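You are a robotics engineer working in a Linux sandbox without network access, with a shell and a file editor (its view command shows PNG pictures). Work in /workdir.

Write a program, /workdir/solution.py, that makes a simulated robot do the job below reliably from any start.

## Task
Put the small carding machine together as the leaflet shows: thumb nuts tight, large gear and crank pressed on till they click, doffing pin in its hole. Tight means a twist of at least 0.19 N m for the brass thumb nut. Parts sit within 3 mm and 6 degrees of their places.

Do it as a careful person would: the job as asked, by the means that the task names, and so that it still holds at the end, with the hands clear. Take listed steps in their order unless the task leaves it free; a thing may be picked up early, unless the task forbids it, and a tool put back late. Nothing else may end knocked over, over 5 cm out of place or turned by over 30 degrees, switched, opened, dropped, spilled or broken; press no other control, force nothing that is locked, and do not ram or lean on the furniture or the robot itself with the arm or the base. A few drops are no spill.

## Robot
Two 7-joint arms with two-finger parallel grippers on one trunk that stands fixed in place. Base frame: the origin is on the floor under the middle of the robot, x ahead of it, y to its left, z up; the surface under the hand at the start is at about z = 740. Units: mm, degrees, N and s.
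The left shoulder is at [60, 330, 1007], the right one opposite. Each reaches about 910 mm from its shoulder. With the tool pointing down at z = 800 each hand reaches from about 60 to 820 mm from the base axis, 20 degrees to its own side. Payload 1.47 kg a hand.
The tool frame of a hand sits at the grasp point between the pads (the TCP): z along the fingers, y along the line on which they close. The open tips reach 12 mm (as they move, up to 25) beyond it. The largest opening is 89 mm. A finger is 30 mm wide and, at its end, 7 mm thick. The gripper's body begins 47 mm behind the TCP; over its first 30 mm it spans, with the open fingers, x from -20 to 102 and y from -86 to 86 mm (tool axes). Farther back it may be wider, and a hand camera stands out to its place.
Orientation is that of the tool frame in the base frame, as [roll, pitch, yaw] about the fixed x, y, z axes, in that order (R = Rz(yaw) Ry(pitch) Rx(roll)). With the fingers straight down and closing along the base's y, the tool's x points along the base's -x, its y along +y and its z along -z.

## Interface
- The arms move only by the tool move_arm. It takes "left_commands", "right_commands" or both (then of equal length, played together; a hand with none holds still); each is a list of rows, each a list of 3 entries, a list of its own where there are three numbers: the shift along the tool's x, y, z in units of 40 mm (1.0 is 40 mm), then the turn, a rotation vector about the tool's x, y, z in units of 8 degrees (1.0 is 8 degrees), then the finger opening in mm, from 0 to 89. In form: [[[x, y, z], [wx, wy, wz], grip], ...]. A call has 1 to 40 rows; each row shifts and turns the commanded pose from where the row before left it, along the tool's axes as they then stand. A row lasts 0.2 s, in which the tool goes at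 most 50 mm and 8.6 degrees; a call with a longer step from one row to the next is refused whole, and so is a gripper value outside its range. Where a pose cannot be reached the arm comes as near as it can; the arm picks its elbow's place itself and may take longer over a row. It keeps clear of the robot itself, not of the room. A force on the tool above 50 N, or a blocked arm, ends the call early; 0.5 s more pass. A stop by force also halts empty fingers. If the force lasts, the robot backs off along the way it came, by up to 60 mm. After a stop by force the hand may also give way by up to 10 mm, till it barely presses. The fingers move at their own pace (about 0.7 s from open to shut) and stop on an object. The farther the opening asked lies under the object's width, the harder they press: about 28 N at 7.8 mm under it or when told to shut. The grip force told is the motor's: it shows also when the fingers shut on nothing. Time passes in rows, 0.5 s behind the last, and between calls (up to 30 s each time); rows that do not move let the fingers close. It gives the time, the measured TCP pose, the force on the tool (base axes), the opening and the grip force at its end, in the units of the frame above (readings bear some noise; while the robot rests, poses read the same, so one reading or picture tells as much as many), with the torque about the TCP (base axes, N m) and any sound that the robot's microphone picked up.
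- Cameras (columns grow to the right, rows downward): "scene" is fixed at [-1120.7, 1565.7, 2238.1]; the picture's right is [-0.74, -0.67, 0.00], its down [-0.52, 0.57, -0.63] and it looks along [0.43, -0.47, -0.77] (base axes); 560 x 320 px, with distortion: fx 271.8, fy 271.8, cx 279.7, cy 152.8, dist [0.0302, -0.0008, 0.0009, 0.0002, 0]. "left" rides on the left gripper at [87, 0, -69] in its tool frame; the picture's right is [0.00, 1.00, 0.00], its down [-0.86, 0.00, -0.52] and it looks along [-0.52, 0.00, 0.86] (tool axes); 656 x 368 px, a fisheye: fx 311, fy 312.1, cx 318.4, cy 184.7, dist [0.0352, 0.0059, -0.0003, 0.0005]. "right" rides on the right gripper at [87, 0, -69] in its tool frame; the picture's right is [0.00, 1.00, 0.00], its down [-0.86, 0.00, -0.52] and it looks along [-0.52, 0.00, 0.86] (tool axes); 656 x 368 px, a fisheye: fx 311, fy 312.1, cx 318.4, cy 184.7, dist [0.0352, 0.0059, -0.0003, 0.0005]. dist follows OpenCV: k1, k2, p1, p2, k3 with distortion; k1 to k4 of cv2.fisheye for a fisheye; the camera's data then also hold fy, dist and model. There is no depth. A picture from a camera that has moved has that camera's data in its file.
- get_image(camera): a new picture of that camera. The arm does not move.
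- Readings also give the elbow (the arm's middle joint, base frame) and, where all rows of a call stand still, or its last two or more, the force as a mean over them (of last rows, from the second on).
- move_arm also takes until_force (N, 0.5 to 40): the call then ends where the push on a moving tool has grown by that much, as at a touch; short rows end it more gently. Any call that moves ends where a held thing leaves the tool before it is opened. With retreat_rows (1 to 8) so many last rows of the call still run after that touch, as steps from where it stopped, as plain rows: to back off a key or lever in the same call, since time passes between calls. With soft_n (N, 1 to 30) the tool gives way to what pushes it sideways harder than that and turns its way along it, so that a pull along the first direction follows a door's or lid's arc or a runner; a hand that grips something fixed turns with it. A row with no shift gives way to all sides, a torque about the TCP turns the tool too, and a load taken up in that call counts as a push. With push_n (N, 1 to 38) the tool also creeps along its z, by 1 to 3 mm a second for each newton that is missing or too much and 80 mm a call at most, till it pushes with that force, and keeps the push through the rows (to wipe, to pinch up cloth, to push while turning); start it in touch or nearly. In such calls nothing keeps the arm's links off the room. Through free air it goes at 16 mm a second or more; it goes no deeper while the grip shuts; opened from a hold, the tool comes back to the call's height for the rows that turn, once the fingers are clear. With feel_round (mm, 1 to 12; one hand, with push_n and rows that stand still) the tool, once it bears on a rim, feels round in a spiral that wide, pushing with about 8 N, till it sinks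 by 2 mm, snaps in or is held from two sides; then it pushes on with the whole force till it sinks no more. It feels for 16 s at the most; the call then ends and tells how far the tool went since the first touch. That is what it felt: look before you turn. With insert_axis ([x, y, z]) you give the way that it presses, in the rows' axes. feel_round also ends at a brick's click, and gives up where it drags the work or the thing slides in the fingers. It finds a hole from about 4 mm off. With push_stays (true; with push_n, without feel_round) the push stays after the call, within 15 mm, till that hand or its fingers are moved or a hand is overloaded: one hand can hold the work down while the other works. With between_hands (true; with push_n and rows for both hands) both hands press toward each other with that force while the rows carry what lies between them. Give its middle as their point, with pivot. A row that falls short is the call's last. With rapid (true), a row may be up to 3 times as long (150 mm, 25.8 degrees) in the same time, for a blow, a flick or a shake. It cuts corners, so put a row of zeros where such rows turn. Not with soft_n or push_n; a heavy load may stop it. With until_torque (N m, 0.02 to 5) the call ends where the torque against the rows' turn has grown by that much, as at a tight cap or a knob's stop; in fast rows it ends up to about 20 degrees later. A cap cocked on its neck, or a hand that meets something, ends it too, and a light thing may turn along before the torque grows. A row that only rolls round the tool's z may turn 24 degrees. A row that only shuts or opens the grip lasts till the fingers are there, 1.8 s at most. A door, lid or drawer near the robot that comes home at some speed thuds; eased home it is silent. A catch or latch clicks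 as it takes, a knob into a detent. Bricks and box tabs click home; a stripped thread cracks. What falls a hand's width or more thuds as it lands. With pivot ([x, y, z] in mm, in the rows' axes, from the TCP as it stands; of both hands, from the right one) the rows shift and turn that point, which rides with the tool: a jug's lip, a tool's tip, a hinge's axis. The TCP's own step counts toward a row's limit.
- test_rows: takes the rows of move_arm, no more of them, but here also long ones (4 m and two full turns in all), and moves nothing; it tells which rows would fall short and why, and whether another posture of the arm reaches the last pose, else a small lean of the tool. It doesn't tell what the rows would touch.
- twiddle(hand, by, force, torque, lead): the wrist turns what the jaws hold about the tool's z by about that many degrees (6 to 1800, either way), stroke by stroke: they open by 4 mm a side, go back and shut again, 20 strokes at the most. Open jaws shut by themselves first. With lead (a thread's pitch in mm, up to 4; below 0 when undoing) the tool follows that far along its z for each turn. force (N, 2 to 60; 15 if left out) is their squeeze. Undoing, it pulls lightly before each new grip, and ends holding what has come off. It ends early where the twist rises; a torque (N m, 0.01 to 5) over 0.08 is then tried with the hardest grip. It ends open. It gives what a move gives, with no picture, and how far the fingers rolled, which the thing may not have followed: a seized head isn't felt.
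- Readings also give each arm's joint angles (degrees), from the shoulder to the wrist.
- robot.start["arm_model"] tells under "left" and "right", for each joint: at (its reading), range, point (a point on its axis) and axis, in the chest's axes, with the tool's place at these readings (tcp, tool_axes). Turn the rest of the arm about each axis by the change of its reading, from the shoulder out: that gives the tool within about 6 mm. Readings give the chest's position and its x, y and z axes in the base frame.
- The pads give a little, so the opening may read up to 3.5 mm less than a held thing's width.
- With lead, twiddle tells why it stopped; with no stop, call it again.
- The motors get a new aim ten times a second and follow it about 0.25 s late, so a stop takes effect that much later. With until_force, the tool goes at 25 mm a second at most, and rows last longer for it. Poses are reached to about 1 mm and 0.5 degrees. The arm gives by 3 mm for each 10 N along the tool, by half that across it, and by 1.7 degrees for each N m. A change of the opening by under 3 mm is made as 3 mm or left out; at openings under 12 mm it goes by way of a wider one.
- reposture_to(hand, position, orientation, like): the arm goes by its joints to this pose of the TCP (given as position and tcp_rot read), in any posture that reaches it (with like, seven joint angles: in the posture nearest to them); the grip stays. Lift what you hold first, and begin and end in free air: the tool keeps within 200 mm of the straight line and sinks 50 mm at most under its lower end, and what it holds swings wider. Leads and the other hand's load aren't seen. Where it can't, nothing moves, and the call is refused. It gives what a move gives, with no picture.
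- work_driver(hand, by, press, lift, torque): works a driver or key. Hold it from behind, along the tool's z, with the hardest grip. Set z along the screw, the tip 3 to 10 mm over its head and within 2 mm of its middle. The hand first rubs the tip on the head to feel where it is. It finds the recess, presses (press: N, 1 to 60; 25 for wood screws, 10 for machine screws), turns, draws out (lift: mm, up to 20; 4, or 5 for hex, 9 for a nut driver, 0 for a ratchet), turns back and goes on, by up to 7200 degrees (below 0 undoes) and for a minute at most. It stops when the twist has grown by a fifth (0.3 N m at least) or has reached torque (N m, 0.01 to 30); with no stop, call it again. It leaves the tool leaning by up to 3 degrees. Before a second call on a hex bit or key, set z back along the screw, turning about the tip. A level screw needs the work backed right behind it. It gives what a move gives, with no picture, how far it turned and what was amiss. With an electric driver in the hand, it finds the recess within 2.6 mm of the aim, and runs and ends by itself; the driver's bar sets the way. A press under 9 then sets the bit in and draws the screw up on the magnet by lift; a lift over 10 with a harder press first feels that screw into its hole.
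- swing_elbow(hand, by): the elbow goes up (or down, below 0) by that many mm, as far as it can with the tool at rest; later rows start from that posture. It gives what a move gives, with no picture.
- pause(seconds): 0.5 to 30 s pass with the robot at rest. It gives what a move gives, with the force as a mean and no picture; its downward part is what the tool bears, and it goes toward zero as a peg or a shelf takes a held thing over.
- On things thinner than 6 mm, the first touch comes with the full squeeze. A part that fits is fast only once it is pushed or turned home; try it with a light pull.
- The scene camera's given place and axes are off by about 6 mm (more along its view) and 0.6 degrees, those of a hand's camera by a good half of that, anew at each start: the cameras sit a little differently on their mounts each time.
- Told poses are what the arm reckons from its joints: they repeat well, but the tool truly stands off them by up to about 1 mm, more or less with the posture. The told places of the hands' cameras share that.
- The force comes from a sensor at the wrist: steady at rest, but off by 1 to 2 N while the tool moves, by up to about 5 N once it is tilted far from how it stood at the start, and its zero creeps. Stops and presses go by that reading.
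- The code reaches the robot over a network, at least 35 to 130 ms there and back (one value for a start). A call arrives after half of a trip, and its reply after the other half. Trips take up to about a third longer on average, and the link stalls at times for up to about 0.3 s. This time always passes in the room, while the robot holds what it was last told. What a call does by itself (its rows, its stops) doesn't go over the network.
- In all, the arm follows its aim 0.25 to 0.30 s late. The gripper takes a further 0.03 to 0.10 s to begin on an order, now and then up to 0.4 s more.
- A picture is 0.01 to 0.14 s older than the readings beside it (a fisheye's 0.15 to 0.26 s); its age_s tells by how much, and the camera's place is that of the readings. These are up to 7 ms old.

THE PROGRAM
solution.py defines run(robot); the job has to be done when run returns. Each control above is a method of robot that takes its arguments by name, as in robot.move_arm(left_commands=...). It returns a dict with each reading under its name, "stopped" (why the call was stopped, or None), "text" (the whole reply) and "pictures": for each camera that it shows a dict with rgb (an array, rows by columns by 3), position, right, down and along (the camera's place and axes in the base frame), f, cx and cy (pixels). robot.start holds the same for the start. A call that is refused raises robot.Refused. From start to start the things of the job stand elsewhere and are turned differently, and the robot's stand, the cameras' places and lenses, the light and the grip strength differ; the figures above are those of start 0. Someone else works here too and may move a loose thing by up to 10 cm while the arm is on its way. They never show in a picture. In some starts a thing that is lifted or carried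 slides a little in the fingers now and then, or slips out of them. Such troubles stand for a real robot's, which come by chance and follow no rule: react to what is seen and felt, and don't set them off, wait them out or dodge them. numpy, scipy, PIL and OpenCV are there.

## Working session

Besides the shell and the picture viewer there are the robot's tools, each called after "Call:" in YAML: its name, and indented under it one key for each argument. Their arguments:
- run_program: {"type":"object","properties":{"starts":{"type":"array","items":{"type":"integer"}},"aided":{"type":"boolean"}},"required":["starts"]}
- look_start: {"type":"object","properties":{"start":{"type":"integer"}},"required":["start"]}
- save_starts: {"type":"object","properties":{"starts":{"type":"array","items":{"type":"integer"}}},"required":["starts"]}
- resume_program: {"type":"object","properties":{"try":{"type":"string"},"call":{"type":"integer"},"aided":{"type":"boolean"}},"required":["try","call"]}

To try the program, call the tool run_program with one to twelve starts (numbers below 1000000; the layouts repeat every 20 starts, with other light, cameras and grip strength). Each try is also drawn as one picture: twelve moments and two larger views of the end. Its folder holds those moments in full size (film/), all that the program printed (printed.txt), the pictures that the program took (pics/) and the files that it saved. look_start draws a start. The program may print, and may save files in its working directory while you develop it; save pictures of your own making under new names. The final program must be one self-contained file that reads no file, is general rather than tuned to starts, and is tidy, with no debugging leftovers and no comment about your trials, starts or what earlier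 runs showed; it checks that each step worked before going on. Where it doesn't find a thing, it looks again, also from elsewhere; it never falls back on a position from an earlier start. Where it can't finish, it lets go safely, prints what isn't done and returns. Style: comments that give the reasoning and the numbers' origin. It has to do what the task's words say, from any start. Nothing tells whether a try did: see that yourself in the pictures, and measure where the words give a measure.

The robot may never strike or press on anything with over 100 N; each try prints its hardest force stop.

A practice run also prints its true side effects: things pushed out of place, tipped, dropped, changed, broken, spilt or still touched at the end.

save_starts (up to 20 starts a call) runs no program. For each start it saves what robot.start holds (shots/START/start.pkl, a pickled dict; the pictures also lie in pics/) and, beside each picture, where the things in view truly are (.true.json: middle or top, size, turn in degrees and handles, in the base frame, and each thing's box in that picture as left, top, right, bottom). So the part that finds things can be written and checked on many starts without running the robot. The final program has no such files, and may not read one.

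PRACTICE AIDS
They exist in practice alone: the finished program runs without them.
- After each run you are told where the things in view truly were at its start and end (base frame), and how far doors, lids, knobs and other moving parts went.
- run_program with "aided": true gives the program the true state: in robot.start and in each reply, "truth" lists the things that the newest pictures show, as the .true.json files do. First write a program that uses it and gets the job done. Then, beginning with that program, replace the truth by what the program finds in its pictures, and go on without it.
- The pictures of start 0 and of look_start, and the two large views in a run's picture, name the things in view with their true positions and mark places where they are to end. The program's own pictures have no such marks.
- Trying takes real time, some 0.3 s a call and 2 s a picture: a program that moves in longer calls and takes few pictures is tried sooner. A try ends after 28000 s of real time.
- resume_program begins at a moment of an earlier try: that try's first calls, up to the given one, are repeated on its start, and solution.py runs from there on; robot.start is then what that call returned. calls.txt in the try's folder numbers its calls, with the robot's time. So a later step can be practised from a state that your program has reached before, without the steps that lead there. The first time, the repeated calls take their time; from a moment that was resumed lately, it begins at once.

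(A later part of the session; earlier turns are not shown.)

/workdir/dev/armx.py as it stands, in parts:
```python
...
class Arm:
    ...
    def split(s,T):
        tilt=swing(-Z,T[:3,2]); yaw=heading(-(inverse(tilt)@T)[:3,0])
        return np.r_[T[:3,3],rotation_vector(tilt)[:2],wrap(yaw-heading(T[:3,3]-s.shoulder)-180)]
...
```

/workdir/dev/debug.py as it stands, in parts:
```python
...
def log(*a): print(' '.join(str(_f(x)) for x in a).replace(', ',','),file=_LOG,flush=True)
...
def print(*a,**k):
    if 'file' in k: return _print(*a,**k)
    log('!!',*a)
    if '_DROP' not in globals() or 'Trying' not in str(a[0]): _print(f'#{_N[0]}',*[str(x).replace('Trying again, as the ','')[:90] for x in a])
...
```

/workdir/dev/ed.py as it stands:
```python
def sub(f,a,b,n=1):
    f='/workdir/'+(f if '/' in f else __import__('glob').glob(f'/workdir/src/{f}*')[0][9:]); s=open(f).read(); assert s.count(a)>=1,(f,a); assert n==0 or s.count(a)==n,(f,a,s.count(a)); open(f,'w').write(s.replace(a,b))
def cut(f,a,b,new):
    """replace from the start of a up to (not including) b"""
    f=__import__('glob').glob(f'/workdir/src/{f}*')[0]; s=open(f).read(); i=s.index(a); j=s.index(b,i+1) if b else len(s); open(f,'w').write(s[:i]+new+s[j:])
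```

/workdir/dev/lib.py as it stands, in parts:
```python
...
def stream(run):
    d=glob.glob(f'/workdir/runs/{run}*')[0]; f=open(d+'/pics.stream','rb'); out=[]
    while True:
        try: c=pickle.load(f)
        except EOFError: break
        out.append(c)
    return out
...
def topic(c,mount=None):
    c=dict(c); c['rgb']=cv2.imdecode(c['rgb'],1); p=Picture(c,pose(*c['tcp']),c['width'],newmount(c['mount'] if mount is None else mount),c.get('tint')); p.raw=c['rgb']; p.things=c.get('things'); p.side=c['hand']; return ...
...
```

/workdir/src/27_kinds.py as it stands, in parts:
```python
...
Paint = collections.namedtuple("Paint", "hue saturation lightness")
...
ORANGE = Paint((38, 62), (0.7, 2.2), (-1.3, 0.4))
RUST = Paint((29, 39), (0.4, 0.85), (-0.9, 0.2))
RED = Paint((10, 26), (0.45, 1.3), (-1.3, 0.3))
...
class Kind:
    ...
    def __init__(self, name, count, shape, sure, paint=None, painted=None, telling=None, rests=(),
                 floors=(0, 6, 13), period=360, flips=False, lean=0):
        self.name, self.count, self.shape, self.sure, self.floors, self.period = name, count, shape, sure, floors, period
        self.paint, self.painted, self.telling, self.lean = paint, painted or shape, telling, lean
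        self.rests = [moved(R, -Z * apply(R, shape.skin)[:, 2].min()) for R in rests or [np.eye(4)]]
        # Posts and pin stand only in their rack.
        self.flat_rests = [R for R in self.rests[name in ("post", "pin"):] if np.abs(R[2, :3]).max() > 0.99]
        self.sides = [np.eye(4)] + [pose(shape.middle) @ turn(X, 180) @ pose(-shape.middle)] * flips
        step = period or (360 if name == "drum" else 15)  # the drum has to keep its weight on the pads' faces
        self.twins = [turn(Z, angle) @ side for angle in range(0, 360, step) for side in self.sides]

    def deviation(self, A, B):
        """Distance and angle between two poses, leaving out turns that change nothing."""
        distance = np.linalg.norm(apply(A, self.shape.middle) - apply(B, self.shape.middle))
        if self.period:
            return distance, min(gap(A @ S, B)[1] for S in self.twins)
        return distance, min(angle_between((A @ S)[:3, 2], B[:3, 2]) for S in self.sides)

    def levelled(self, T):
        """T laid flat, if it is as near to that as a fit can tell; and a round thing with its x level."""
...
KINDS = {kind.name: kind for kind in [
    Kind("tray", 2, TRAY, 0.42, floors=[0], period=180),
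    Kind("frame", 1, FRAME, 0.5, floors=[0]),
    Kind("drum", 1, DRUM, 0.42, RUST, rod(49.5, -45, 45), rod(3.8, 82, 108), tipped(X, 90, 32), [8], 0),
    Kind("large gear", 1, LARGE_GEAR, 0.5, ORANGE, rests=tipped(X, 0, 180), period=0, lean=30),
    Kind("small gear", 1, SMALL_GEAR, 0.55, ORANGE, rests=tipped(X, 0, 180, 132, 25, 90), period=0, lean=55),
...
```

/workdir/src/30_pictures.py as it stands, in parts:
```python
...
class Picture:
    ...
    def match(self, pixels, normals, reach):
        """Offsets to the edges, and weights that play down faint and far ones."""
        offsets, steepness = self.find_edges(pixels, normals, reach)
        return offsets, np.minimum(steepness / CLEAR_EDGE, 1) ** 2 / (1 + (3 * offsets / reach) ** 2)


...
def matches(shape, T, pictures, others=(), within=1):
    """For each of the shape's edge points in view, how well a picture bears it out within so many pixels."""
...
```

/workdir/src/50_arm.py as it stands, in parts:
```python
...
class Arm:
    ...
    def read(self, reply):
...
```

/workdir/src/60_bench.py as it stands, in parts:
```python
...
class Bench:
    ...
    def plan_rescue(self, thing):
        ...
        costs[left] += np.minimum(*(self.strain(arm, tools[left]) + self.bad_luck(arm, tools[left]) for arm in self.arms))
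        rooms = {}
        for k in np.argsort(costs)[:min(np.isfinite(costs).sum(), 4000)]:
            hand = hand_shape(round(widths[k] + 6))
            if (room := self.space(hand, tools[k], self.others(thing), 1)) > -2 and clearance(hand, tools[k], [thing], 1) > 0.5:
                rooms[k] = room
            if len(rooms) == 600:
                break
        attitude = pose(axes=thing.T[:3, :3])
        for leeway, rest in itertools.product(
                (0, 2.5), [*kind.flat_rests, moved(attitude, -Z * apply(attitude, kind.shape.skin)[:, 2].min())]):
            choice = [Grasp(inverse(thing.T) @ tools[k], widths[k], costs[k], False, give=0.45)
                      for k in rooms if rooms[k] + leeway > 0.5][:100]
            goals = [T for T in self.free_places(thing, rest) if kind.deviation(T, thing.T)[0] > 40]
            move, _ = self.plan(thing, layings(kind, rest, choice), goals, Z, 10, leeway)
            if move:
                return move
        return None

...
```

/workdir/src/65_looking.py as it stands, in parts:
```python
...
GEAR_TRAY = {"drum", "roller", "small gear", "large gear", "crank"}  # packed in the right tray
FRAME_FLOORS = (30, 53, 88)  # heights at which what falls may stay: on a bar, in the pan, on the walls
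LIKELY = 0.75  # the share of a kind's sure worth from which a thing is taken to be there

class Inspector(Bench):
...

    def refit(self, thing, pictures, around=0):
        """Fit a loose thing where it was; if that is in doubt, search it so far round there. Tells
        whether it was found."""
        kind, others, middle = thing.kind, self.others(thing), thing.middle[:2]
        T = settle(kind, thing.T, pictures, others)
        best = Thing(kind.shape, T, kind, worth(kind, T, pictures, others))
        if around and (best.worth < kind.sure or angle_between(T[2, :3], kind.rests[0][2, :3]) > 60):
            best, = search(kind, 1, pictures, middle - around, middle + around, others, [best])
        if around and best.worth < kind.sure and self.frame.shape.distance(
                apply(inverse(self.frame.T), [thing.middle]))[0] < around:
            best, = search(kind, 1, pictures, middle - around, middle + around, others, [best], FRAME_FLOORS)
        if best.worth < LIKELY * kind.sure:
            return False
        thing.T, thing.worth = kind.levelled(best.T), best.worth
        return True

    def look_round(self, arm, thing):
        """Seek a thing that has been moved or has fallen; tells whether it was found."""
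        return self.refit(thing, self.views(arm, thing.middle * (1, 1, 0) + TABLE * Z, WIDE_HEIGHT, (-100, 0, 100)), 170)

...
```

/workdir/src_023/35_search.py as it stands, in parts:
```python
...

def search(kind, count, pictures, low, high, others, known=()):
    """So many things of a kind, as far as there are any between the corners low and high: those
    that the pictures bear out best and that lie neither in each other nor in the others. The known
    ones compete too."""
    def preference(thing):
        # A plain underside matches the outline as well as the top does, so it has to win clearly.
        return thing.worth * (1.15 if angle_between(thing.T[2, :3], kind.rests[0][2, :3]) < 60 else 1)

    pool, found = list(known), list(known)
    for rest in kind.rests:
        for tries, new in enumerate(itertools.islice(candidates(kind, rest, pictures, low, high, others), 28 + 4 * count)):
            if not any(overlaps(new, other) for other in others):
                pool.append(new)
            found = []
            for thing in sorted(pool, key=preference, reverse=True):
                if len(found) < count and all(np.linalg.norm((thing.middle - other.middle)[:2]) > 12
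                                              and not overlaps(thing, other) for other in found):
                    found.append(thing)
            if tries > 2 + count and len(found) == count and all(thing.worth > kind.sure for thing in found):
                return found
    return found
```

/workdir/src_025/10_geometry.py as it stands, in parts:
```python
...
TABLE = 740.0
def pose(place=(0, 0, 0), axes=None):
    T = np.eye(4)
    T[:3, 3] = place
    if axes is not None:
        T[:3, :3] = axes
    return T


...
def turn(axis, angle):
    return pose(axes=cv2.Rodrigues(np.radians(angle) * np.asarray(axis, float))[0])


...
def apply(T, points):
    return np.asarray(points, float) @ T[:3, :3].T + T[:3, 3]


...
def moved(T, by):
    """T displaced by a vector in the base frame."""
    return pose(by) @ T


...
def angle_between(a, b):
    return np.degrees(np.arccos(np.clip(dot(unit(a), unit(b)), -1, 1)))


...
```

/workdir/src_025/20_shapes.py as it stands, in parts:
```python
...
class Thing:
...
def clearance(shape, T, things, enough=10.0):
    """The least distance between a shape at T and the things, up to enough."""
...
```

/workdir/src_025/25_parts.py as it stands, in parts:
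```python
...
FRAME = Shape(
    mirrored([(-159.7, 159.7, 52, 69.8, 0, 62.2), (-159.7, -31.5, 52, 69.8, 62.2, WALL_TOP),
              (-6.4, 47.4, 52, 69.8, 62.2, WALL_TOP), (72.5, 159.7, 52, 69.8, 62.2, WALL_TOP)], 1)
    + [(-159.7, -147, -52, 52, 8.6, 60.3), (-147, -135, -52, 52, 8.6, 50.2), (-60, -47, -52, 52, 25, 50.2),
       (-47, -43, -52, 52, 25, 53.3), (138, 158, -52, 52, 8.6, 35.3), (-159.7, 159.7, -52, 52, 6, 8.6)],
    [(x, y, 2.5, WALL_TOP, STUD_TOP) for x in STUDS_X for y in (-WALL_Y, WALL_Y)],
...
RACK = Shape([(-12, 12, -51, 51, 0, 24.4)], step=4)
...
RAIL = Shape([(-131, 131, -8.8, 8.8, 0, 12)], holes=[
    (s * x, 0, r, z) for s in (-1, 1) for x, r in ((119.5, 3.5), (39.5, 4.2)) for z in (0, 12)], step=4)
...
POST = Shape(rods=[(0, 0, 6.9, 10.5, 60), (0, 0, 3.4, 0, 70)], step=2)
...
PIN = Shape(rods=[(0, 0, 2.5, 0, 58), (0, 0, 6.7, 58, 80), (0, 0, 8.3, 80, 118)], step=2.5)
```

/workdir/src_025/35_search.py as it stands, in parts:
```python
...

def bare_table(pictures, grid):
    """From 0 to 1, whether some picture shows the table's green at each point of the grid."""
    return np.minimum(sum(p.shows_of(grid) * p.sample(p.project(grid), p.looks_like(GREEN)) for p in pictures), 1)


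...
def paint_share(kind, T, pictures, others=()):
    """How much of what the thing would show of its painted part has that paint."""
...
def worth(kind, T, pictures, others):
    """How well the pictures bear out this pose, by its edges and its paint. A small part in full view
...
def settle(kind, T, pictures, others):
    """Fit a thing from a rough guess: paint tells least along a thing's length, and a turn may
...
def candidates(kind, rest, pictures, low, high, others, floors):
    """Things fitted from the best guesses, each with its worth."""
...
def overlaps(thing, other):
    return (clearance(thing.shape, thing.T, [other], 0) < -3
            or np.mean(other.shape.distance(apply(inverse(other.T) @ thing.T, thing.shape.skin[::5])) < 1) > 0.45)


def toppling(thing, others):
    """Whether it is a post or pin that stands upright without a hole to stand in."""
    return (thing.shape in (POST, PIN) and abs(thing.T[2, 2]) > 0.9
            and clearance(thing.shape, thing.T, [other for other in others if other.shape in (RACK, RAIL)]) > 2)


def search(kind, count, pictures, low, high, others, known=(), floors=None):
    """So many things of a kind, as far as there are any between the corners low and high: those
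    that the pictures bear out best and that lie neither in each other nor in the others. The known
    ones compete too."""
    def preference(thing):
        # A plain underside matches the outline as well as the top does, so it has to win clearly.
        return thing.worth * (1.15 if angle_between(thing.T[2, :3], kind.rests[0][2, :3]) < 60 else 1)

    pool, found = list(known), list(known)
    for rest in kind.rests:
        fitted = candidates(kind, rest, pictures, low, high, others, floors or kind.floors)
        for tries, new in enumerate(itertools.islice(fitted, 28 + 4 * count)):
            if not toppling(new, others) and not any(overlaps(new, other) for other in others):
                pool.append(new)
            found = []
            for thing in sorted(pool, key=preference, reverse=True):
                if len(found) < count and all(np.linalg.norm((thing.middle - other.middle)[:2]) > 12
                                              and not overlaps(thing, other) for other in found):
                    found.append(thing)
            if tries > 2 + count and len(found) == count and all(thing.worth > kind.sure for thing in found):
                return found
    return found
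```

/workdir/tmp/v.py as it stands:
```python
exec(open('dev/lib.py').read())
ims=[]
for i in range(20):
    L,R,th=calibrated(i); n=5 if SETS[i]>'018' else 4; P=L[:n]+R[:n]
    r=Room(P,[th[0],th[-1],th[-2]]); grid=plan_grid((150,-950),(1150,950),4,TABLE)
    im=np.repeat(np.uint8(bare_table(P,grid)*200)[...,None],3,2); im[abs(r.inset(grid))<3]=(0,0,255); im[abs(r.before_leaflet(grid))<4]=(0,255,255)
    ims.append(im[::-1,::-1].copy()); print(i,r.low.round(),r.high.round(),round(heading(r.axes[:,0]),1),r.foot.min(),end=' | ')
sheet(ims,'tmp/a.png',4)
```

```bash
cd /workdir && cat dev/lib.py | head -60; cat dev/v.py dev/k.sh dev/l.sh dev/ed.py dev/par.sh; ls runs | tail -30
```

```text
import glob,pickle,sys,os
os.chdir('/workdir')
_src=''.join(open(f).read() for f in sorted(glob.glob('/workdir/src/*.py')))
exec(compile(_src,'all','exec'))
def overlay(pic,items,crop=None,zoom=3,others=(),size=None):
    im=np.clip(pic.rgb,0,255).astype(np.uint8)[:,:,::-1]; pts=[]
    for sh,T in items: pts.append(pic.outline(sh,T,others)[2])
    allp=np.concatenate(pts)
    if crop is None:
        c=pic.project(apply(items[0][1],items[0][0].middle)) if not len(allp) else (allp.min(0)+allp.max(0))/2
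        h=30 if not len(allp) else (allp.max(0)-allp.min(0)).max()/2+8
        crop=(c[0]-h,c[1]-h,2*h,2*h)
    if size: zoom=size/crop[2]
    M=np.array([[zoom,0,-crop[0]*zoom],[0,zoom,-crop[1]*zoom]],float)
    im=cv2.warpAffine(im,M,(int(round(crop[2]*zoom)),int(round(crop[3]*zoom))),flags=cv2.INTER_CUBIC)
    for k,p in enumerate(pts):
        for u,v in (p-crop[:2])*zoom: cv2.circle(im,(int(u*16),int(v*16)),12,[(255,255,0),(255,0,255),(0,255,0)][k%3],-1,cv2.LINE_AA,4)
    return im
def sheet(ims,name,cols=4):
    h=max(i.shape[0] for i in ims); w=max(i.shape[1] for i in ims); rows=-(-len(ims)//cols)
    out=np.zeros((rows*h,cols*w,3),np.uint8)
    for k,i in enumerate(ims): out[k//cols*h:k//cols*h+i.shape[0],k%cols*w:k%cols*w+i.shape[1]]=i
    cv2.imwrite(name,out)
def survey(path,mounts=None):
    return [Picture(c,pose(*c['tcp']),c['width'],np.eye(4) if mounts is None else mounts[c['hand']]) for c in pickle.load(open(path,'rb'))]
def dimfit(make,dims,Ts,pics,sig,mount=None,reaches=(8,6,4,3,3,2,2,1.5,1.5),others=(),dsig=3):
    """joint fit of named dims, poses of several instances (in own frame, prior sig) and maybe the mount"""
    names=list(dims); d0=np.array([dims[n] for n in names],float); nd=len(names); x=np.zeros(nd+6*len(Ts)+6)
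    prior=np.concatenate([np.full(nd,float(dsig)),np.tile(sig,len(Ts)),[20,20,20,3,3,3] if mount is not None else np.full(6,1e-6)]).astype(float)
    M0=[inverse(p.told)@p.camera for p in pics] if mount is None else [mount]*len(pics)
    mk=lambda v: make(**dict(zip(names,v)))
    for reach in reaches:
        sh=mk(d0+x[:nd]); shs=[mk(d0+x[:nd]+1e-4*np.eye(nd)[k]) for k in range(nd)]; H=np.diag(1/prior**2); g=-x/prior**2; res=[]
        for p,m in zip(pics,M0):
            p.remount(m@nudge(x[-6:]))
            for i,T0 in enumerate(Ts):
                o=nd+6*i; T=T0@nudge(x[o:o+6]); rows,P,uv,n=p.outline(sh,T,others)
                if not len(P): continue
                off,st=p.find_edges(uv,n,reach); J=np.zeros((len(P),len(x))); e=apply(inverse(T),p.eye)
                f=lambda q:((q-uv)*n).sum(1)/1e-4
                for k in range(nd):
                    E=shs[k].outline(e)
                    if len(E)==len(sh.outline(e)): J[:,k]=f(p.project(apply(T,E[rows,:3])))
                for k in range(6):
                    dx=1e-4*np.eye(6)[k]
                    J[:,o+k]=f(p.project(apply(T0@nudge(x[o:o+6]+dx),P))); J[:,k-6]=f(p.project(apply(T,P),p.told@m@nudge(x[-6:]+dx)))
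                w=np.minimum(st/15,1)**2/(1+(off/(reach/3))**2)/0.5**2
                H+=J.T@(J*w[:,None]); g+=J.T@(w*off); res.append(off[st>10])
        x+=np.linalg.solve(H,g)
    for p,m in zip(pics,M0): p.remount(m@nudge(x[-6:]))
    sd=np.sqrt(np.diag(np.linalg.inv(H)))
    print(' '.join(f'{n}={v:.1f}'+('?' if s>0.3 else '') for n,v,s in zip(names,d0+x[:nd],sd)),'| med',np.round(np.median(abs(np.concatenate(res))),2))
    Ts=[T@nudge(x[nd+6*i:nd+6*i+6]) for i,T in enumerate(Ts)]
    for T in Ts: print('   ',np.round(T[:3,3],1),np.round(heading(T[:3,0]),1),np.round(angle_between(T[:3,2],Z),1))
    if mount is not None: mount=mount@nudge(x[-6:]); print('mount',np.round(mount[:3,3],2),np.round(rotation_vector(mount),2))
    return dict(zip(names,d0+x[:nd])),Ts,mount
def ortho(p,T,x0,x1,y0,y1,res,grid=10):
    xx,yy=np.meshgrid(np.arange(x0,x1,res),np.arange(y1,y0,-res))
    im=np.clip(p.sample(p.project(apply(T,np.stack([xx,yy,xx*0],-1)))),0,255).astype(np.uint8)[:,:,::-1].copy()
    for x in range(int(np.ceil(x0/grid))*grid,x1,grid):
"""v.py RUN p1 p2 ... : pictures with the believed things drawn in -> tmp/a.png"""
exec(open('/workdir/dev/lib.py').read())
a=sys.argv[1:]; ims=[]; S=None; draw=True; z=float(os.environ.get('Z',0.98))
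for x in a:
    if x=='raw': draw=False; continue
    if 'start' in x: S=stream(x); continue
    c=S[int(x)]; p=topic(c); th=[Thing(KINDS[n].shape,T) for n,T,s in c['things']]
    items=[(t.shape,t.T) for t,(n,_,_) in zip(th,c['things']) if n!='tray'] if draw else []
    im=np.clip(p.raw,0,255).astype(np.uint8)[:,:,::-1].copy(); im=cv2.resize(im,None,fx=z,fy=z,interpolation=cv2.INTER_CUBIC)
    for sh,T in items:
        for u,v in (p.outline(sh,T,th)[2]+.5)*z-.5: cv2.circle(im,(int(u*16),int(v*16)),6,(255,255,0),-1,cv2.LINE_AA,4)
    cv2.putText(im,f'P{x} #{c["call"]}',(4,14),0,.5,(0,0,255),2); ims.append(im)
sheet(ims,'tmp/a.png',min(len(ims),int(os.environ.get('C',2))))
#!/bin/bash
# k.sh RUN FROM TO : key lines only
W=${W:-150} /workdir/dev/l.sh $1 $2 $3 1 | grep -E '^!!|^refit|^hold|^confirm|==|^fetched|image|STOP|^frame|^note' | sed -e 's/ M \[[^]]*\]//' -e 's/ q \[.*STOP/ STOP/' | awk '/ image /{p=p" "$4; c=$1; next} {if(p!="")printf "(%s%s) ",c,p; p=""; print}'
#!/bin/bash
# l.sh RUN FROM TO : log lines between two call numbers, compact
f=$(ls -d /workdir/runs/$1*|head -1)/log.txt
awk -v a=$2 -v b=$3 '{ if (match($0,/^  #[0-9]+/)) n=substr($0,4,RLENGTH-3)+0; if (n>=a && n<=b) print }' $f | sed -e 's/move_ [a-z_]*=/mv/' -e 's/; the commanded pose is now the measured one//' -e 's/ (\(left\|right\) hand)//' -e 's/\.0\b//g' | if [ -z "$4" ]; then sed -e 's/ M \[[^]]*\]//' -e 's/ ely -*[0-9]*//' | grep -v ' image '; else cat; fi | cut -c1-${W:-230}
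def sub(f,a,b,n=1):
    f='/workdir/'+(f if '/' in f else __import__('glob').glob(f'/workdir/src/{f}*')[0][9:]); s=open(f).read(); assert s.count(a)>=1,(f,a); assert n==0 or s.count(a)==n,(f,a,s.count(a)); open(f,'w').write(s.replace(a,b))
def cut(f,a,b,new):
    """replace from the start of a up to (not including) b"""
    f=__import__('glob').glob(f'/workdir/src/{f}*')[0]; s=open(f).read(); i=s.index(a); j=s.index(b,i+1) if b else len(s); open(f,'w').write(s[:i]+new+s[j:])
#!/bin/bash
# par.sh script : runs it on the 20 layouts, two at a time
export OMP_NUM_THREADS=1 OPENBLAS_NUM_THREADS=1
python3 $1 0 1 2 3 4 5 6 7 8 9 > tmp/o1 2>&1 & python3 $1 10 11 12 13 14 15 16 17 18 19 > tmp/o2 2>&1; wait; cat tmp/o1 tmp/o2
021_start83
021_start94
022_start80
023_start80
024_start100
024_start101
024_start102
024_start103
024_start104
024_start105
024_start106
024_start107
024_start108
024_start109
024_start110
024_start111
025_start112
025_start113
025_start114
025_start115
025_start116
025_start117
025_start118
025_start119
025_start121
025_start125
025_start126
025_start130
026_start113
026_start119
```

```bash
cd /workdir && cat src/20_shapes* | sed -n 1,180p
```

```text
# ----------------------------------------------------------------------------
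# Shapes: unions of boxes and of rods along z. They give the edges that are
# matched in pictures, tell what hides what, and keep the hands off things.
# ----------------------------------------------------------------------------

class Shape:
    def __init__(self, boxes=(), rods=(), holes=(), lines=(), step=2.5):
        """boxes: (x0, x1, y0, y1, z0, z1); rods: (x, y, radius, z0, z1); holes: (x, y, radius, z) of
        their mouths; lines: bare edges, as boxes with one length; step: between the points on edges."""
        self.boxes = np.sort(np.array(boxes, float).reshape(-1, 3, 2), axis=2)
        self.rods = np.array(rods, float).reshape(-1, 5)
        self.holes = np.array(holes, float).reshape(-1, 4)
        self.lines = np.sort(np.array(lines, float).reshape(-1, 3, 2), axis=2)
        self.step = step
        around = [[(x - r, x + r), (y - r, y + r), (z0, z1)] for x, y, r, z0, z1 in self.rods]
        self.bounds = np.concatenate([self.boxes, self.lines, np.array(around).reshape(-1, 3, 2)])
        self.low, self.high = self.bounds[..., 0].min(0), self.bounds[..., 1].max(0)
        self.middle = (self.low + self.high) / 2
        self.radius = np.linalg.norm(self.high - self.low) / 2
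        self.corners = np.array([c for bound in self.bounds for c in itertools.product(*bound)])

    def _along(self, a, b):
        n = max(2, int(np.linalg.norm(np.subtract(b, a)) / self.step + 0.37))
        return np.asarray(a, float) + (np.arange(n)[:, None] + 0.5) / n * np.subtract(b, a)

    def _ring(self, x, y, r, z):
        n = max(12, int(2 * np.pi * r / self.step))
        t = np.arange(n) * 2 * np.pi / n
        out = np.stack([np.cos(t), np.sin(t), 0 * t], 1)
        return out * r + (x, y, z), out

    def edges(self):
        found = []

        def add_if_creased(points, u, v):
            # At a crease, one or three of the four quadrants round the edge are solid.
            solid = sum(self.distance(points + 0.2 * (i * u + j * v)) < 0 for i in (-1, 1) for j in (-1, 1))
            found.append(np.hstack([points, np.cross(u, v) + 0 * points])[solid % 2 == 1])

        for box in self.boxes:
            for k in range(3):
                u, v = (k + 1) % 3, (k + 2) % 3
                for at_u, at_v in itertools.product(box[u], box[v]):
                    ends = np.zeros((2, 3))
                    ends[:, k], ends[:, u], ends[:, v] = box[k], at_u, at_v
                    add_if_creased(self._along(*ends), np.eye(3)[u], np.eye(3)[v])
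        for x, y, r, z0, z1 in self.rods:
            for z in (z0, z1):
                add_if_creased(*self._ring(x, y, r, z), Z)
        for hole in self.holes:
            points, out = self._ring(*hole)
            found.append(np.hstack([points, np.cross(Z, out)]))
        for a, b in self.lines.transpose(0, 2, 1):
            points = self._along(a, b)
            found.append(np.hstack([points, unit(b - a) + 0 * points]))
        return np.concatenate(found)

    def skin(self):
        """Points all over the surface, some 4 mm apart."""
        def spread(a, b):
            return np.linspace(a, b, int((b - a) / 4 + 0.37) + 2)
        points = [np.stack(np.meshgrid(*[spread(*side) for side in box]), -1).reshape(-1, 3) for box in self.boxes]
        for x, y, r, z0, z1 in self.rods:
            for z in spread(z0, z1):
                for radius in (spread(0, r) if z in (z0, z1) else [r]):
                    t = np.linspace(0, 2 * np.pi, int(radius * np.pi / 2) + 7)[1:]
                    points.append(np.stack([x + radius * np.cos(t), y + radius * np.sin(t), z + 0 * t], 1))
        points = np.concatenate(points)
        return points[self.distance(points) > -0.1]

    def distance(self, points):
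        """Distance of points from the surface; below zero inside."""
        p = np.ascontiguousarray(np.transpose(points))
        beyond = [np.maximum(box[:, :1] - p, p - box[:, 1:]) for box in self.boxes]
        beyond += [np.array([np.hypot(p[0] - x, p[1] - y) - r, np.maximum(z0 - p[2], p[2] - z1)])
                   for x, y, r, z0, z1 in self.rods]
        return np.min([np.sqrt((np.maximum(d, 0) ** 2).sum(0)) + np.minimum(d.max(0), 0) for d in beyond], 0)

    def hides(self, points, eye, grow=-0.15):
        """Which points lie behind this shape (grown by so much), as seen from eye."""
        hidden = np.zeros(len(points), bool)
        p = np.ascontiguousarray(points.T)
        d = eye[:, None] - p
        d[np.abs(d) < 1e-9] = 1e-9
        for box in self.boxes:
            a, b = (box[:, :1] - grow - p) / d, (box[:, 1:] + grow - p) / d
            hidden |= np.maximum(np.minimum(a, b).max(0), 0) < np.minimum(np.maximum(a, b).min(0), 1)
        flat = d[0] ** 2 + d[1] ** 2
        for x, y, r, z0, z1 in self.rods:
            u, v = p[0] - x, p[1] - y
            mid = -(u * d[0] + v * d[1]) / flat
            half = np.sqrt(np.maximum(mid ** 2 - (u ** 2 + v ** 2 - (r + grow) ** 2) / flat, 0))
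            a, b = (z0 - grow - p[2]) / d[2], (z1 + grow - p[2]) / d[2]
            hidden |= (np.maximum(np.maximum(np.minimum(a, b), mid - half), 0)
                       < np.minimum(np.minimum(np.maximum(a, b), mid + half), 1))
        return hidden

    def outline(self, eye):
        """Rows of (point, direction) along all edges and all rods' sides, as seen from eye."""
        found = [self.edges]
        for x, y, r, z0, z1 in self.rods:
            far = np.hypot(eye[0] - x, eye[1] - y)
            if far > 1.5 * r:
                toward = np.array([eye[0] - x, eye[1] - y, 0]) / far
                for side in (-1, 1):
                    out = toward * r / far + side * np.cross(Z, toward) * np.sqrt(1 - (r / far) ** 2)
                    points = self._along((x, y, z0), (x, y, z1)) + r * out
                    found.append(np.hstack([points, Z + 0 * points]))
        return np.concatenate(found)


def mirrored(boxes, axis):
    """The boxes and their mirror images along one axis."""
    sign = np.ones(6)
    sign[2 * axis:2 * axis + 2] = -1
    return [*boxes, *(np.array(box) * sign for box in boxes)]


def finger_tip(width):
    """How far the tips reach beyond the TCP. They swing on links 55 mm long, which gives the
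    12 mm at the full opening and the 25 mm at most that the robot's data name."""
    return np.sqrt(55 ** 2 - (width / 2 - 9) ** 2) - 30


@functools.lru_cache(maxsize=None)
def hand_shape(width, whole=True):
    """The hand in the tool frame at a given opening, measured with the other hand's camera.
    Unless whole, only what its own camera can see: fingers, links (as steps) and palm."""
    tip, inner = finger_tip(width), width / 2
    finger = [(-15, 15, inner, inner + 7, tip - 44, tip), (-10, 10, inner, inner + 14, tip - 44, tip - 8),
              (-16, 16, inner, inner + 16, -50, tip - 42)]
    joint, knuckle = np.array([inner + 16, tip - 42]), np.array([55 + 0.36 * width, -35 - 0.38 * width])
    for k in (1, 2, 3):
        out, back = joint + (knuckle - joint) * (k / 3, (k - 0.8) / 3)
        finger.append((-12, 12, inner, out, -80, back))
    body = [(-22, 22, -52, 52, -80, -47)]
    if whole:
        body += [(-37, 37, -52, 52, -160, -70), (72, 112, -18, 18, -105, -66), (37, 90, -8, 8, -135, -90),
                 (-60, -30, -20, 20, -130, -78), (-50, 50, -50, 50, -290, -160)]
    return Shape(mirrored(finger, 1) + body)


# The wide open fingers' outline as their own camera sees it, in the tool frame. Its points are set
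# close, so that it outweighs the far things in a calibration.
FINGERS = Shape(lines=mirrored([(15.3, 15.3, 52.2, 52.2, -4, 8), (15.3, 15.3, 47.4, 51.2, 9.9, 9.9),
                                (-12, 12, 44.9, 44.9, 10.5, 10.5), (-14.9, -14.9, 44.9, 44.9, -14, 7)], 1), step=0.15)


class Thing:
    def __init__(self, shape, T, kind=None, worth=0.0):
        self.shape, self.T, self.kind = shape, T, kind
        self.worth = worth  # how well the pictures bore it out
        self.seat = None  # its pose in the frame, once it is built in
        self.fast = False  # whether it is tightened or clicked home, as far as it needs that

    @property
    def middle(self):
        return apply(self.T, self.shape.middle)

    @property
    def top(self):
        return apply(self.T, self.shape.skin)[:, 2].max()


def clearance(shape, T, things, enough=10.0):
    """The least distance between a shape at T and the things, up to enough."""
    least, back = enough, inverse(T)
    for thing in things:
        if shape.distance(apply(back, [thing.middle]))[0] < thing.shape.radius + least:
            points = apply(back @ thing.T, thing.shape.skin).T.copy()
            for bounds in np.stack([shape.low, shape.high], 1)[None], shape.bounds:
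                low, high = bounds[..., :1] - max(least, 0), bounds[..., 1:] + max(least, 0)
                points = points[:, ((points > low) & (points < high)).all(1).any(0)]
            if points.size:
                least = min(least, shape.distance(points.T).min())
    return least
```

```bash
cd /workdir && C=3 Z=0.75 python3 dev/v.py 025_start112 80 81 82 025_start117 84 85 86 025_start115 20 && dev/k.sh 025_start121 0 2000 | grep -n -i -A6 'DROP roller' | head -30; dev/k.sh 025_start115 0 2000 | grep -A4 -E 'DROP (post|pin)' | head -50
```

```text
!! DROP post <[500.7,213.3,892.1] hx-59.3 z[-0.004,0.002,1]> in frame [14.19,143.61,187.09]
!! Trying again,as dropped post.
(#849 P204 P205 P206) refit post True <[508.7,245.6,752.9] hx-173.1 z[-0.121,0.993,0]> by [8.1,32.2,12.9,7.5,-123.7,-123.7] w 0.61 [0.6,0.6,0.58]
(#853 P207 P208) frame left True <[488.8,69.7,740] hx0.9 z[-0,-0,1]> by [0,0.1,0,-0,-0,-0.1] w 0.68
(#857 P209 P210) refit post True <[472.1,294.6,760.4] hx0 z[0,-0,1]> by [0.1,0.3,0.6,-0,-0,0] w 0.61 [0.63,0.56]
--
!! DROP post <[548.4,10.6,890.1] hx-164.1 z[0.005,-0.003,1]> in frame [58.89,-60.09,185.1]
!! Trying again,as dropped post.
(#877 P212 P213 P214) refit post True <[477.4,8.3,843.9] hx-89.7 z[-1,-0.005,0]> by [-71.2,-2.1,103.9,69.4,-69.1,-69.1] w 0.57 [0.57,0.55,0.56]
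(#881 P215 P216) frame left True <[488.3,69.6,740] hx0.8 z[-0,-0,1]> by [-0.5,-0,-0,-0,0,-0.1] w 0.6
(#885 P217 P218) refit post True <[508.6,245.4,753.1] hx-172.3 z[-0.134,0.991,0]> by [-0.1,-0.2,0.2,0,0,0.8] w 0.58 [0.55,0.53]
--
!! DROP pin <[345,128.2,849.3] hx0.7 z[0.002,0.001,1]> in frame [-142.89,60.99,168.29]
!! Trying again,as dropped pin.
(#993 P258 P259 P260) refit pin True <[379.4,175.2,742.8] hx-126.3 z[-0.804,0.591,0.062]> by [34,47.2,2.8,46.4,-91.6,-97.5] w 0.47 [0.45,0.51,0.43]
(#999 P261 P262) frame left True <[488.9,69.2,740] hx0.9 z[-0,0,1]> by [-0.1,-0.4,0,-0,-0,-0.1] w 0.6
(#1007 P263 P264) refit pin True <[379.6,174.1,744] hx-126.6 z[-0.802,0.595,0.061]> by [0.2,-1.1,1.1,-0.1,-0.1,-0.3] w 0.36 [0.35,0.37]
```

View /workdir/tmp/a.png

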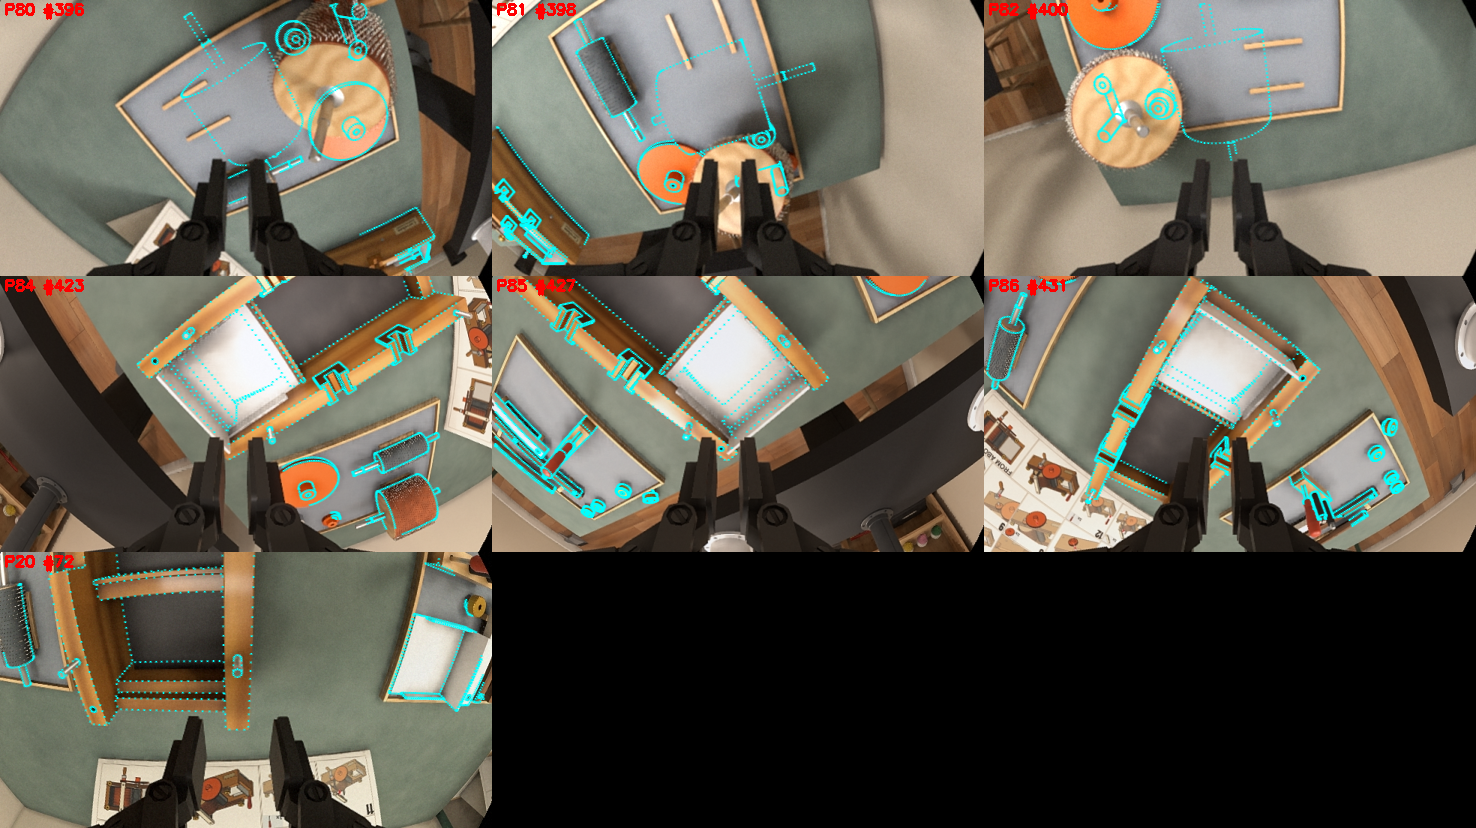

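```bash
cd /workdir && cp -r src src_026 && sed -n 60,120p dev/lib.py | grep -A12 -E '^def (stream|topic|dataset|calibrated)' | head -50; cat tmp/g.py; sed -n 20,117p src/10_geometry.py | grep -E '^def |"""'
```

```text
def stream(run):
    d=glob.glob(f'/workdir/runs/{run}*')[0]; f=open(d+'/pics.stream','rb'); out=[]
    while True:
        try: c=pickle.load(f)
        except EOFError: break
        out.append(c)
    return out
NOM=pose((87,0,-69),Rotation.from_euler('xyz',(-31.13,0,90),degrees=True).as_matrix())
def newmount(m): return NOM@m if m[0,3]<50 else m
def topic(c,mount=None):
    c=dict(c); c['rgb']=cv2.imdecode(c['rgb'],1); p=Picture(c,pose(*c['tcp']),c['width'],newmount(c['mount'] if mount is None else mount),c.get('tint')); p.raw=c['rgb']; p.things=c.get('things'); p.side=c['hand']; return p
np.set_printoptions(suppress=True,precision=2,linewidth=200)
SETS=['017_start%d'%n for n in (20,21,22,23,24)]+['019_start45']+['017_start26','017_start27','019_start48','017_start29']+['018_start%d'%n for n in range(30,40)]
def dataset(i):
    P=[topic(c) for c in stream(SETS[i])[:20]]; d=glob.glob(f'/workdir/runs/{SETS[i]}')[0]
    for s in('left','right'):
        Q=[p for p in P if p.side==s]; t=table_tint(Q[:5 if SETS[i]>'018' else 4])
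        for p in Q: p.tint=t
    return [p for p in P if p.side=='left'],[p for p in P if p.side=='right'],pickle.load(open(d+'/truth.pkl','rb'))
KIND=dict(frame=('FRAME',0),block=('BLOCK',0),pan=('PAN',0),roller=('ROLLER',0),drum=('DRUM',0),rail=('RAIL',0),post=('POST',0),gear=('SMALL_GEAR',0),packing=('BRUSH',0),pin=('PIN',0),nut=('NUT',0))
def truth_things(tr):
    out=[]
    for t in tr:
        k=[k for k in KIND if k in t['name']][0]; sh=globals()[KIND[k][0]]; R=turn(Z,t['yaw'])
        if k in('roller','drum'): R=R@turn(X,90)
        th=Thing(sh,pose(t['centre'])@R@pose(-sh.middle)); th.name=dict(packing='brush',gear='small gear').get(k,k); th.tilt=t['tilt']; out.append(th)
--
def calibrated(i):
    L,R,tr=dataset(i); c=pickle.load(open('/workdir/tmp/cal.pkl','rb'))[i]; th=truth_things(tr)
    for t,(n,T) in zip(th,c['things']): t.T=T
    for p in L+R: p.remount(newmount(c[p.side]))
    return L,R,th
exec(open('dev/lib.py').read())
import time
for i in map(int,sys.argv[1:]):
    L,R,th=calibrated(i); out=[]; t0=time.time()
    known=[Thing(t.shape,t.T,KINDS[t.name]) for t in (th[0],th[-2],th[-1])]
    for name,k in list(KINDS.items())[2:]:
        right=name in('drum','roller','crank','large gear','small gear')
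        tray=th[-1] if right else th[-2]; P=(R if right else L)
        lo,hi=tray.T[:2,3]-260,tray.T[:2,3]+260; t1=time.time()
        C=search(k,k.count,P,lo,hi,known); known+=C[:k.count]
        ts=[t for t in th if t.name==name]
        def mark(c):
            if len(ts)<k.count: return ''
            d=min((k.deviation(c.T,t.T) for t in ts),key=lambda d:d[0])
            return '' if d[0]<3 and (d[1]<8 or d[0]<3 and any(t.tilt>8 for t in ts)) else f'!{d[0]:.0f}/{d[1]:.0f}'
        out.append(f'{name[:3]} '+','.join(f'{100*c.worth:.0f}'+mark(c) for c in C[:k.count])+(f'({time.time()-t1:.0f}s)' if i==0 else ''))
    pickle.dump([(t.kind.name,t.T) for t in known],open(f'tmp/found{i}.pkl','wb'))
    print(i,' '.join(out),round(time.time()-t0),flush=True)
def pose(place=(0, 0, 0), axes=None):
def shift(x=0.0, y=0.0, z=0.0):
def turn(axis, angle):
def inverse(T):
def apply(T, points):
def apply_each(poses, points):
def unit(v):
def dot(a, b):
def moved(T, by):
    """T displaced by a vector in the base frame."""
def nudge(x):
    """The pose of a shift x[:3] and a rotation vector x[3:]."""
def rotation_vector(T):
def gap(A, B):
    """Distance and angle between two poses."""
def angle_between(a, b):
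def angle_about(axis, a, b):
    """The turn about axis that takes a to b."""
def between(A, B, share):
def heading(v):
def wrap(angle):
def swing(a, b):
    """The smallest turn that takes direction a to direction b."""
def standing(x, y, z, yaw=0.0):
def down(x, y, z, yaw=0.0):
    """A tool pose with the fingers down, closing along y turned by yaw; the camera looks along yaw."""
```

```bash
cd /workdir && cat > tmp/e11.py <<'EOF'
exec(open('dev/ed.py').read())
sub('27','RUST = Paint((29, 39), (0.4, 0.85), (-0.9, 0.2))','RUST_TO_WOOD = Paint((29, 62), (0.35, 0.85), (-0.9, 0.4))')
sub('27','0.42, RUST, rod','0.42, RUST_TO_WOOD, rod')
sub('27','''        self.rests = [moved(R, -Z * apply(R, shape.skin)[:, 2].min()) for R in rests or [np.eye(4)]]
''','''        self.rests = [self.grounded(R) for R in rests or [np.eye(4)]]
''')
sub('27','''    def deviation(self, A, B):''','''    def grounded(self, R):
        return moved(R, -Z * apply(R, self.shape.skin)[:, 2].min())

    @functools.cached_property
    def attitudes(self):
        """All ways to lie, about 22 degrees apart: what has fallen may lean on anything."""
        found = list(self.rests)
        for tilt, yaw in itertools.product(np.arange(0, 181, 22.5), np.arange(0, self.period or 1, 22.5)):
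            R = turn(X, tilt) @ turn(Z, yaw)
            if all(angle_between(R[2, :3], (U @ S)[2, :3]) > 15 for U in found for S in self.twins):
                found.append(self.grounded(R))
        return found

    def deviation(self, A, B):''')
sub('60','''        attitude = pose(axes=thing.T[:3, :3])
        for leeway, rest in itertools.product(
                (0, 2.5), [*kind.flat_rests, moved(attitude, -Z * apply(attitude, kind.shape.skin)[:, 2].min())]):
''','''        for leeway, rest in itertools.product((0, 2.5), [*kind.flat_rests, kind.grounded(pose(axes=thing.T[:3, :3]))]):
''')
cut('35','def toppling(','def search(','''def possible(thing, others):
    """Whether a thing can be where it seems: not in another, not in the air (the chocks under drum and
    roller, which have no shapes here, hold them less than 9 mm up), and a post or pin not upright without a hole."""
    holders = [other for other in others if other.shape in (RACK, RAIL, FRAME)]
    if thing.shape in (POST, PIN) and abs(thing.T[2, 2]) > 0.9 and clearance(thing.shape, thing.T, holders) > 2:
        return False
    height = min(apply(thing.T, thing.shape.skin)[:, 2].min() - TABLE, clearance(thing.shape, thing.T, others))
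    return height < 9 and not any(overlaps(thing, other) for other in others)


''')
sub('35','if not toppling(new, others) and not any(overlaps(new, other) for other in others):','if possible(new, others):')
sub('35','def search(kind, count, pictures, low, high, others, known=(), floors=None):','def search(kind, count, pictures, low, high, others, known=()):')
sub('35','others, floors or kind.floors)','others, kind.floors)')
open('src/35_search.py','a').write('''

def ransack(kind, pictures, low, high, others, known):
    """The likeliest pose of a thing that may lie in any way, on anything. Here the count of edge points
    that are borne out beyond chance decides, as a pose that hides much of itself easily gets a good share."""
    def evidence(thing):
        painted = 0.5 + 0.5 * paint_share(kind, thing.T, pictures, others)
        return (painted * matches(kind.shape, thing.T, pictures, others) - 0.22).sum()

    pool = [thing for rest in kind.attitudes
            for thing in itertools.islice(candidates(kind, rest, pictures, low, high, others, FALL_FLOORS), 5)]
    return max((thing for thing in [*known, *pool] if possible(thing, others)), key=evidence, default=None)
''')
sub('35','def bare_table(','''FALL_FLOORS = (3, 28, 53, 85)  # heights at which what falls may stay: table or tray, bars, pan, walls


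def bare_table(''')
sub('35','''# ----------------------------------------------------------------------------

FALL''','''# ----------------------------------------------------------------------------

FALL''')
sub('65','FRAME_FLOORS = (30, 53, 88)  # heights at which what falls may stay: on a bar, in the pan, on the walls\n','')
cut('65','    def refit(','    def look_round(','''    def refit(self, thing, pictures, around=0):
        """Fit a loose thing where it was; if that is in doubt, search it so far round there. Tells
        whether it was found."""
        def plain(found):
            return found and found[0].worth > kind.sure and angle_between(found[0].T[2, :3], kind.rests[0][2, :3]) < 15

        kind, others, middle = thing.kind, self.others(thing), thing.middle[:2]
        T = settle(kind, thing.T, pictures, others)
        found = [Thing(kind.shape, T, kind, worth(kind, T, pictures, others))]
        if around and not (plain(found) and possible(found[0], others)):
            where = pictures, middle - around, middle + around, others
            found = search(kind, 1, *where, found * possible(found[0], others))
            found = found if plain(found) else ransack(kind, *where, found)
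        if not found or found[0].worth < LIKELY * kind.sure:
            return False
        thing.T, thing.worth = kind.levelled(found[0].T), found[0].worth
        return True

''')
sub('35','''    return max((thing for thing in [*known, *pool] if possible(thing, others)), key=evidence, default=None)''','''    return sorted((thing for thing in [*known, *pool] if possible(thing, others)), key=evidence)[-1:]''')
EOF
python3 tmp/e11.py && cat > tmp/lr.py <<'EOF'
# replay every refit with a search (look_round: 3 pictures) from the logs of a run
exec(open('dev/lib.py').read())
import re,time
def cases(run):
    out=[]; ps=[]
    for l in open(glob.glob(f'runs/{run}*')[0]+'/log.txt'):
        m=re.match(r'  #(\d+) image \w+ P(\d+)',l)
        if m: ps.append(int(m[2]))
        m=re.match(r'refit (.*) (True|False) <\[(.*?)\] .* by \[(.*?)\] w ([\d.]+) \[(.*)\]',l)
        if m:
            n=len(m[6].split(',')); P=ps[-n:]; at=np.array(m[3].split(','),float)-np.array(m[4].split(','),float)[:3]
            out.append((P,m[1],m[2]=='True',at,float(m[5])))
    return out
def setup(S,ps,name,at):
    P=[topic(S[p]) for p in ps]; b=Inspector.__new__(Inspector); b.things=[]
    for n,T,s in S[ps[-1]]['things']: b.things.append(Thing(KINDS[n].shape,T,KINDS[n]))
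    b.frame=b.things[0]; t=min((t for t in b.things if t.kind.name==name),key=lambda t:np.linalg.norm(t.T[:3,3]-at)); return b,t,P
if __name__=='__main__':
  res=[]
  for run in sys.argv[2:]:
    S=stream(run)
    for ps,name,ok,at,w in cases(run):
        if len(ps)!=3 or abs(S[ps[0]]['tcp'][0][2]-S[ps[-1]]['tcp'][0][2])>75 or S[ps[-1]]['tcp'][0][2]<940: continue
        b,t,P=setup(S,ps,name,at); t0=time.time(); k=ps[-1]+1
        old=[T for n,T,s in S[min(k,len(S)-1)]['things'] if n==name]
        r=b.refit(t,P,170); d=min([t.kind.deviation(T,t.T) for T in old],default=(0,0))
        print(run,ps[0],name,ok,round(w,2),'->',r,round(t.worth,2),'differs',np.round(d),t.middle.round(),t.T[2,:3].round(1),f'{time.time()-t0:.0f}s',flush=True)
        res.append((run,ps,name,at,r,t.T,d)); pickle.dump(res,open(f'tmp/lr{sys.argv[1]}.pkl','wb'))
EOF
export OMP_NUM_THREADS=1 OPENBLAS_NUM_THREADS=1
(python3 tmp/lr.py 0 025_start11{2,3,4,5,6} > tmp/o1 2>&1 &) ; timeout 560 python3 tmp/lr.py 1 025_start1{17,18,19,21,25,26,30} > tmp/o2 2>&1; cat tmp/o1 tmp/o2
```

```text
025_start112 43 block True 0.53 -> True 0.53 differs [0. 0.] [481. 208. 756.] [-0. -0.  1.] 1s
025_start112 80 drum False 0.44 -> False 0.0 differs [0 0] [ 606. -533.  789.] [0. 1. 0.] 12s
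025_start113 38 block True 0.51 -> True 0.5 differs [  0. 180.] [394.  39. 759.] [-0.  1.  0.] 38s
025_start114 45 block True 0.57 -> True 0.57 differs [0. 1.] [462. 163. 756.] [-1.  -0.1 -0.1] 50s
025_start115 41 block True 0.55 -> True 0.55 differs [0. 0.] [344. 371. 757.] [-0. -0.  1.] 1s
025_start115 53 block True 0.67 -> True 0.67 differs [0. 0.] [ 510. -114.  752.] [ 0.  1. -0.] 36s
025_start115 100 rail True 0.63 -> True 0.63 differs [0. 0.] [510. 427. 758.] [-0.  0.  1.] 1s
025_start115 114 rail True 0.65 -> True 0.65 differs [0. 0.] [508. 469. 758.] [ 0. -0.  1.] 1s
025_start115 140 nut True 0.65 -> True 0.65 differs [0. 0.] [337. 378. 753.] [0. 0. 1.] 1s
025_start115 154 nut True 0.54 -> True 0.54 differs [0. 0.] [419. 486. 762.] [-0. -0.  1.] 17s
025_start115 186 crank True 0.6 -> True 0.6 differs [0. 0.] [ 335. -304.  773.] [-0. -0.  1.] 1s
025_start115 204 post True 0.61 -> True 0.61 differs [0. 0.] [504. 280. 753.] [0. 1. 0.] 5s
025_start115 212 post True 0.57 -> True 0.55 differs [127.  87.] [491. 109. 785.] [-0.1  0.   1. ] 0s
025_start115 244 brush True 0.76 -> True 0.76 differs [0. 0.] [566. 379. 759.] [0. 0. 1.] 1s
025_start115 258 pin True 0.47 -> True 0.47 differs [0. 0.] [332. 210. 747.] [0.  1.  0.1] 8s
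025_start115 269 pin True 0.47 -> True 0.47 differs [0. 0.] [330. 207. 746.] [0.  1.  0.1] 7s
025_start115 274 pin True 0.48 -> True 0.49 differs [0 0] [328. 205. 753.] [0. 1. 0.] 6s
025_start115 307 pin True 0.47 -> True 0.48 differs [1. 2.] [328. 206. 751.] [ 0.  1. -0.] 6s
025_start115 312 pin True 0.48 -> True 0.48 differs [0 0] [328. 209. 747.] [0. 1. 0.] 7s
025_start117 25 block True 0.57 -> True 0.57 differs [0. 0.] [451. 420. 757.] [ 0. -0.  1.] 1s
025_start117 39 block True 0.63 -> True 0.63 differs [0. 1.] [498. 204. 757.] [ 1. -0.  0.] 50s
025_start117 56 block True 0.65 -> True 0.65 differs [0. 0.] [682. 250. 751.] [-0.  0.  1.] 1s
025_start117 70 block True 0.58 -> True 0.58 differs [0. 0.] [360. 317. 757.] [-0. -0.  1.] 1s
025_start117 84 pan True 0.51 -> True 0.51 differs [0. 0.] [423.  63. 772.] [-0. -0.  1.] 1s
025_start118 27 block True 0.52 -> True 0.52 differs [0. 0.] [ 507. -146.  752.] [0. 1. 0.] 42s
025_start118 41 block True 0.63 -> True 0.63 differs [0. 0.] [461. 235. 756.] [-0. -0.  1.] 0s
025_start118 93 roller True 0.45 -> True 0.45 differs [0. 0.] [ 375. -169.  762.] [-0.  1. -0.] 1s
025_start118 121 nut True 0.61 -> True 0.61 differs [0. 0.] [381. -17. 802.] [ 0.  0. -1.] 7s
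025_start118 129 nut True 0.51 -> True 0.51 differs [0. 0.] [400. -39. 806.] [0. 1. 0.] 9s
025_start118 143 nut True 0.61 -> True 0.61 differs [0. 0.] [668.  75. 748.] [-0. -0.  1.] 1s
025_start118 182 small gear True 0.63 -> True 0.64 differs [0. 3.] [ 510. -215.  750.] [ 0.  0. -1.] 7s
025_start118 241 brush True 0.67 -> True 0.67 differs [0. 0.] [574. 234. 759.] [0. 0. 1.] 1s
025_start121 45 block True 0.59 -> True 0.59 differs [0. 0.] [500. 237. 751.] [-0. -0.  1.] 1s
025_start121 76 roller False 0.4 -> False 0.0 differs [0. 0.] [520.  97. 758.] [0. 1. 0.] 11s
025_start126 39 block True 0.62 -> True 0.45 differs [  3. 163.] [471. 113. 756.] [0.  0.4 0.9] 37s
025_start126 47 block True 0.57 -> True 0.57 differs [0. 0.] [412. 447. 752.] [ 0.  1. -0.] 42s
025_start130 57 pan True 0.71 -> True 0.71 differs [0. 0.] [552. 239. 774.] [ 0.1 -0.   1. ] 1s
025_start130 73 drum True 0.39 -> True 0.51 differs [0. 0.] [ 613. -316.  826.] [0.  0.5 0.8] 12s
025_start130 90 roller True 0.43 -> True 0.43 differs [0. 0.] [404.   2. 759.] [-0.  1.  0.] 1s
```

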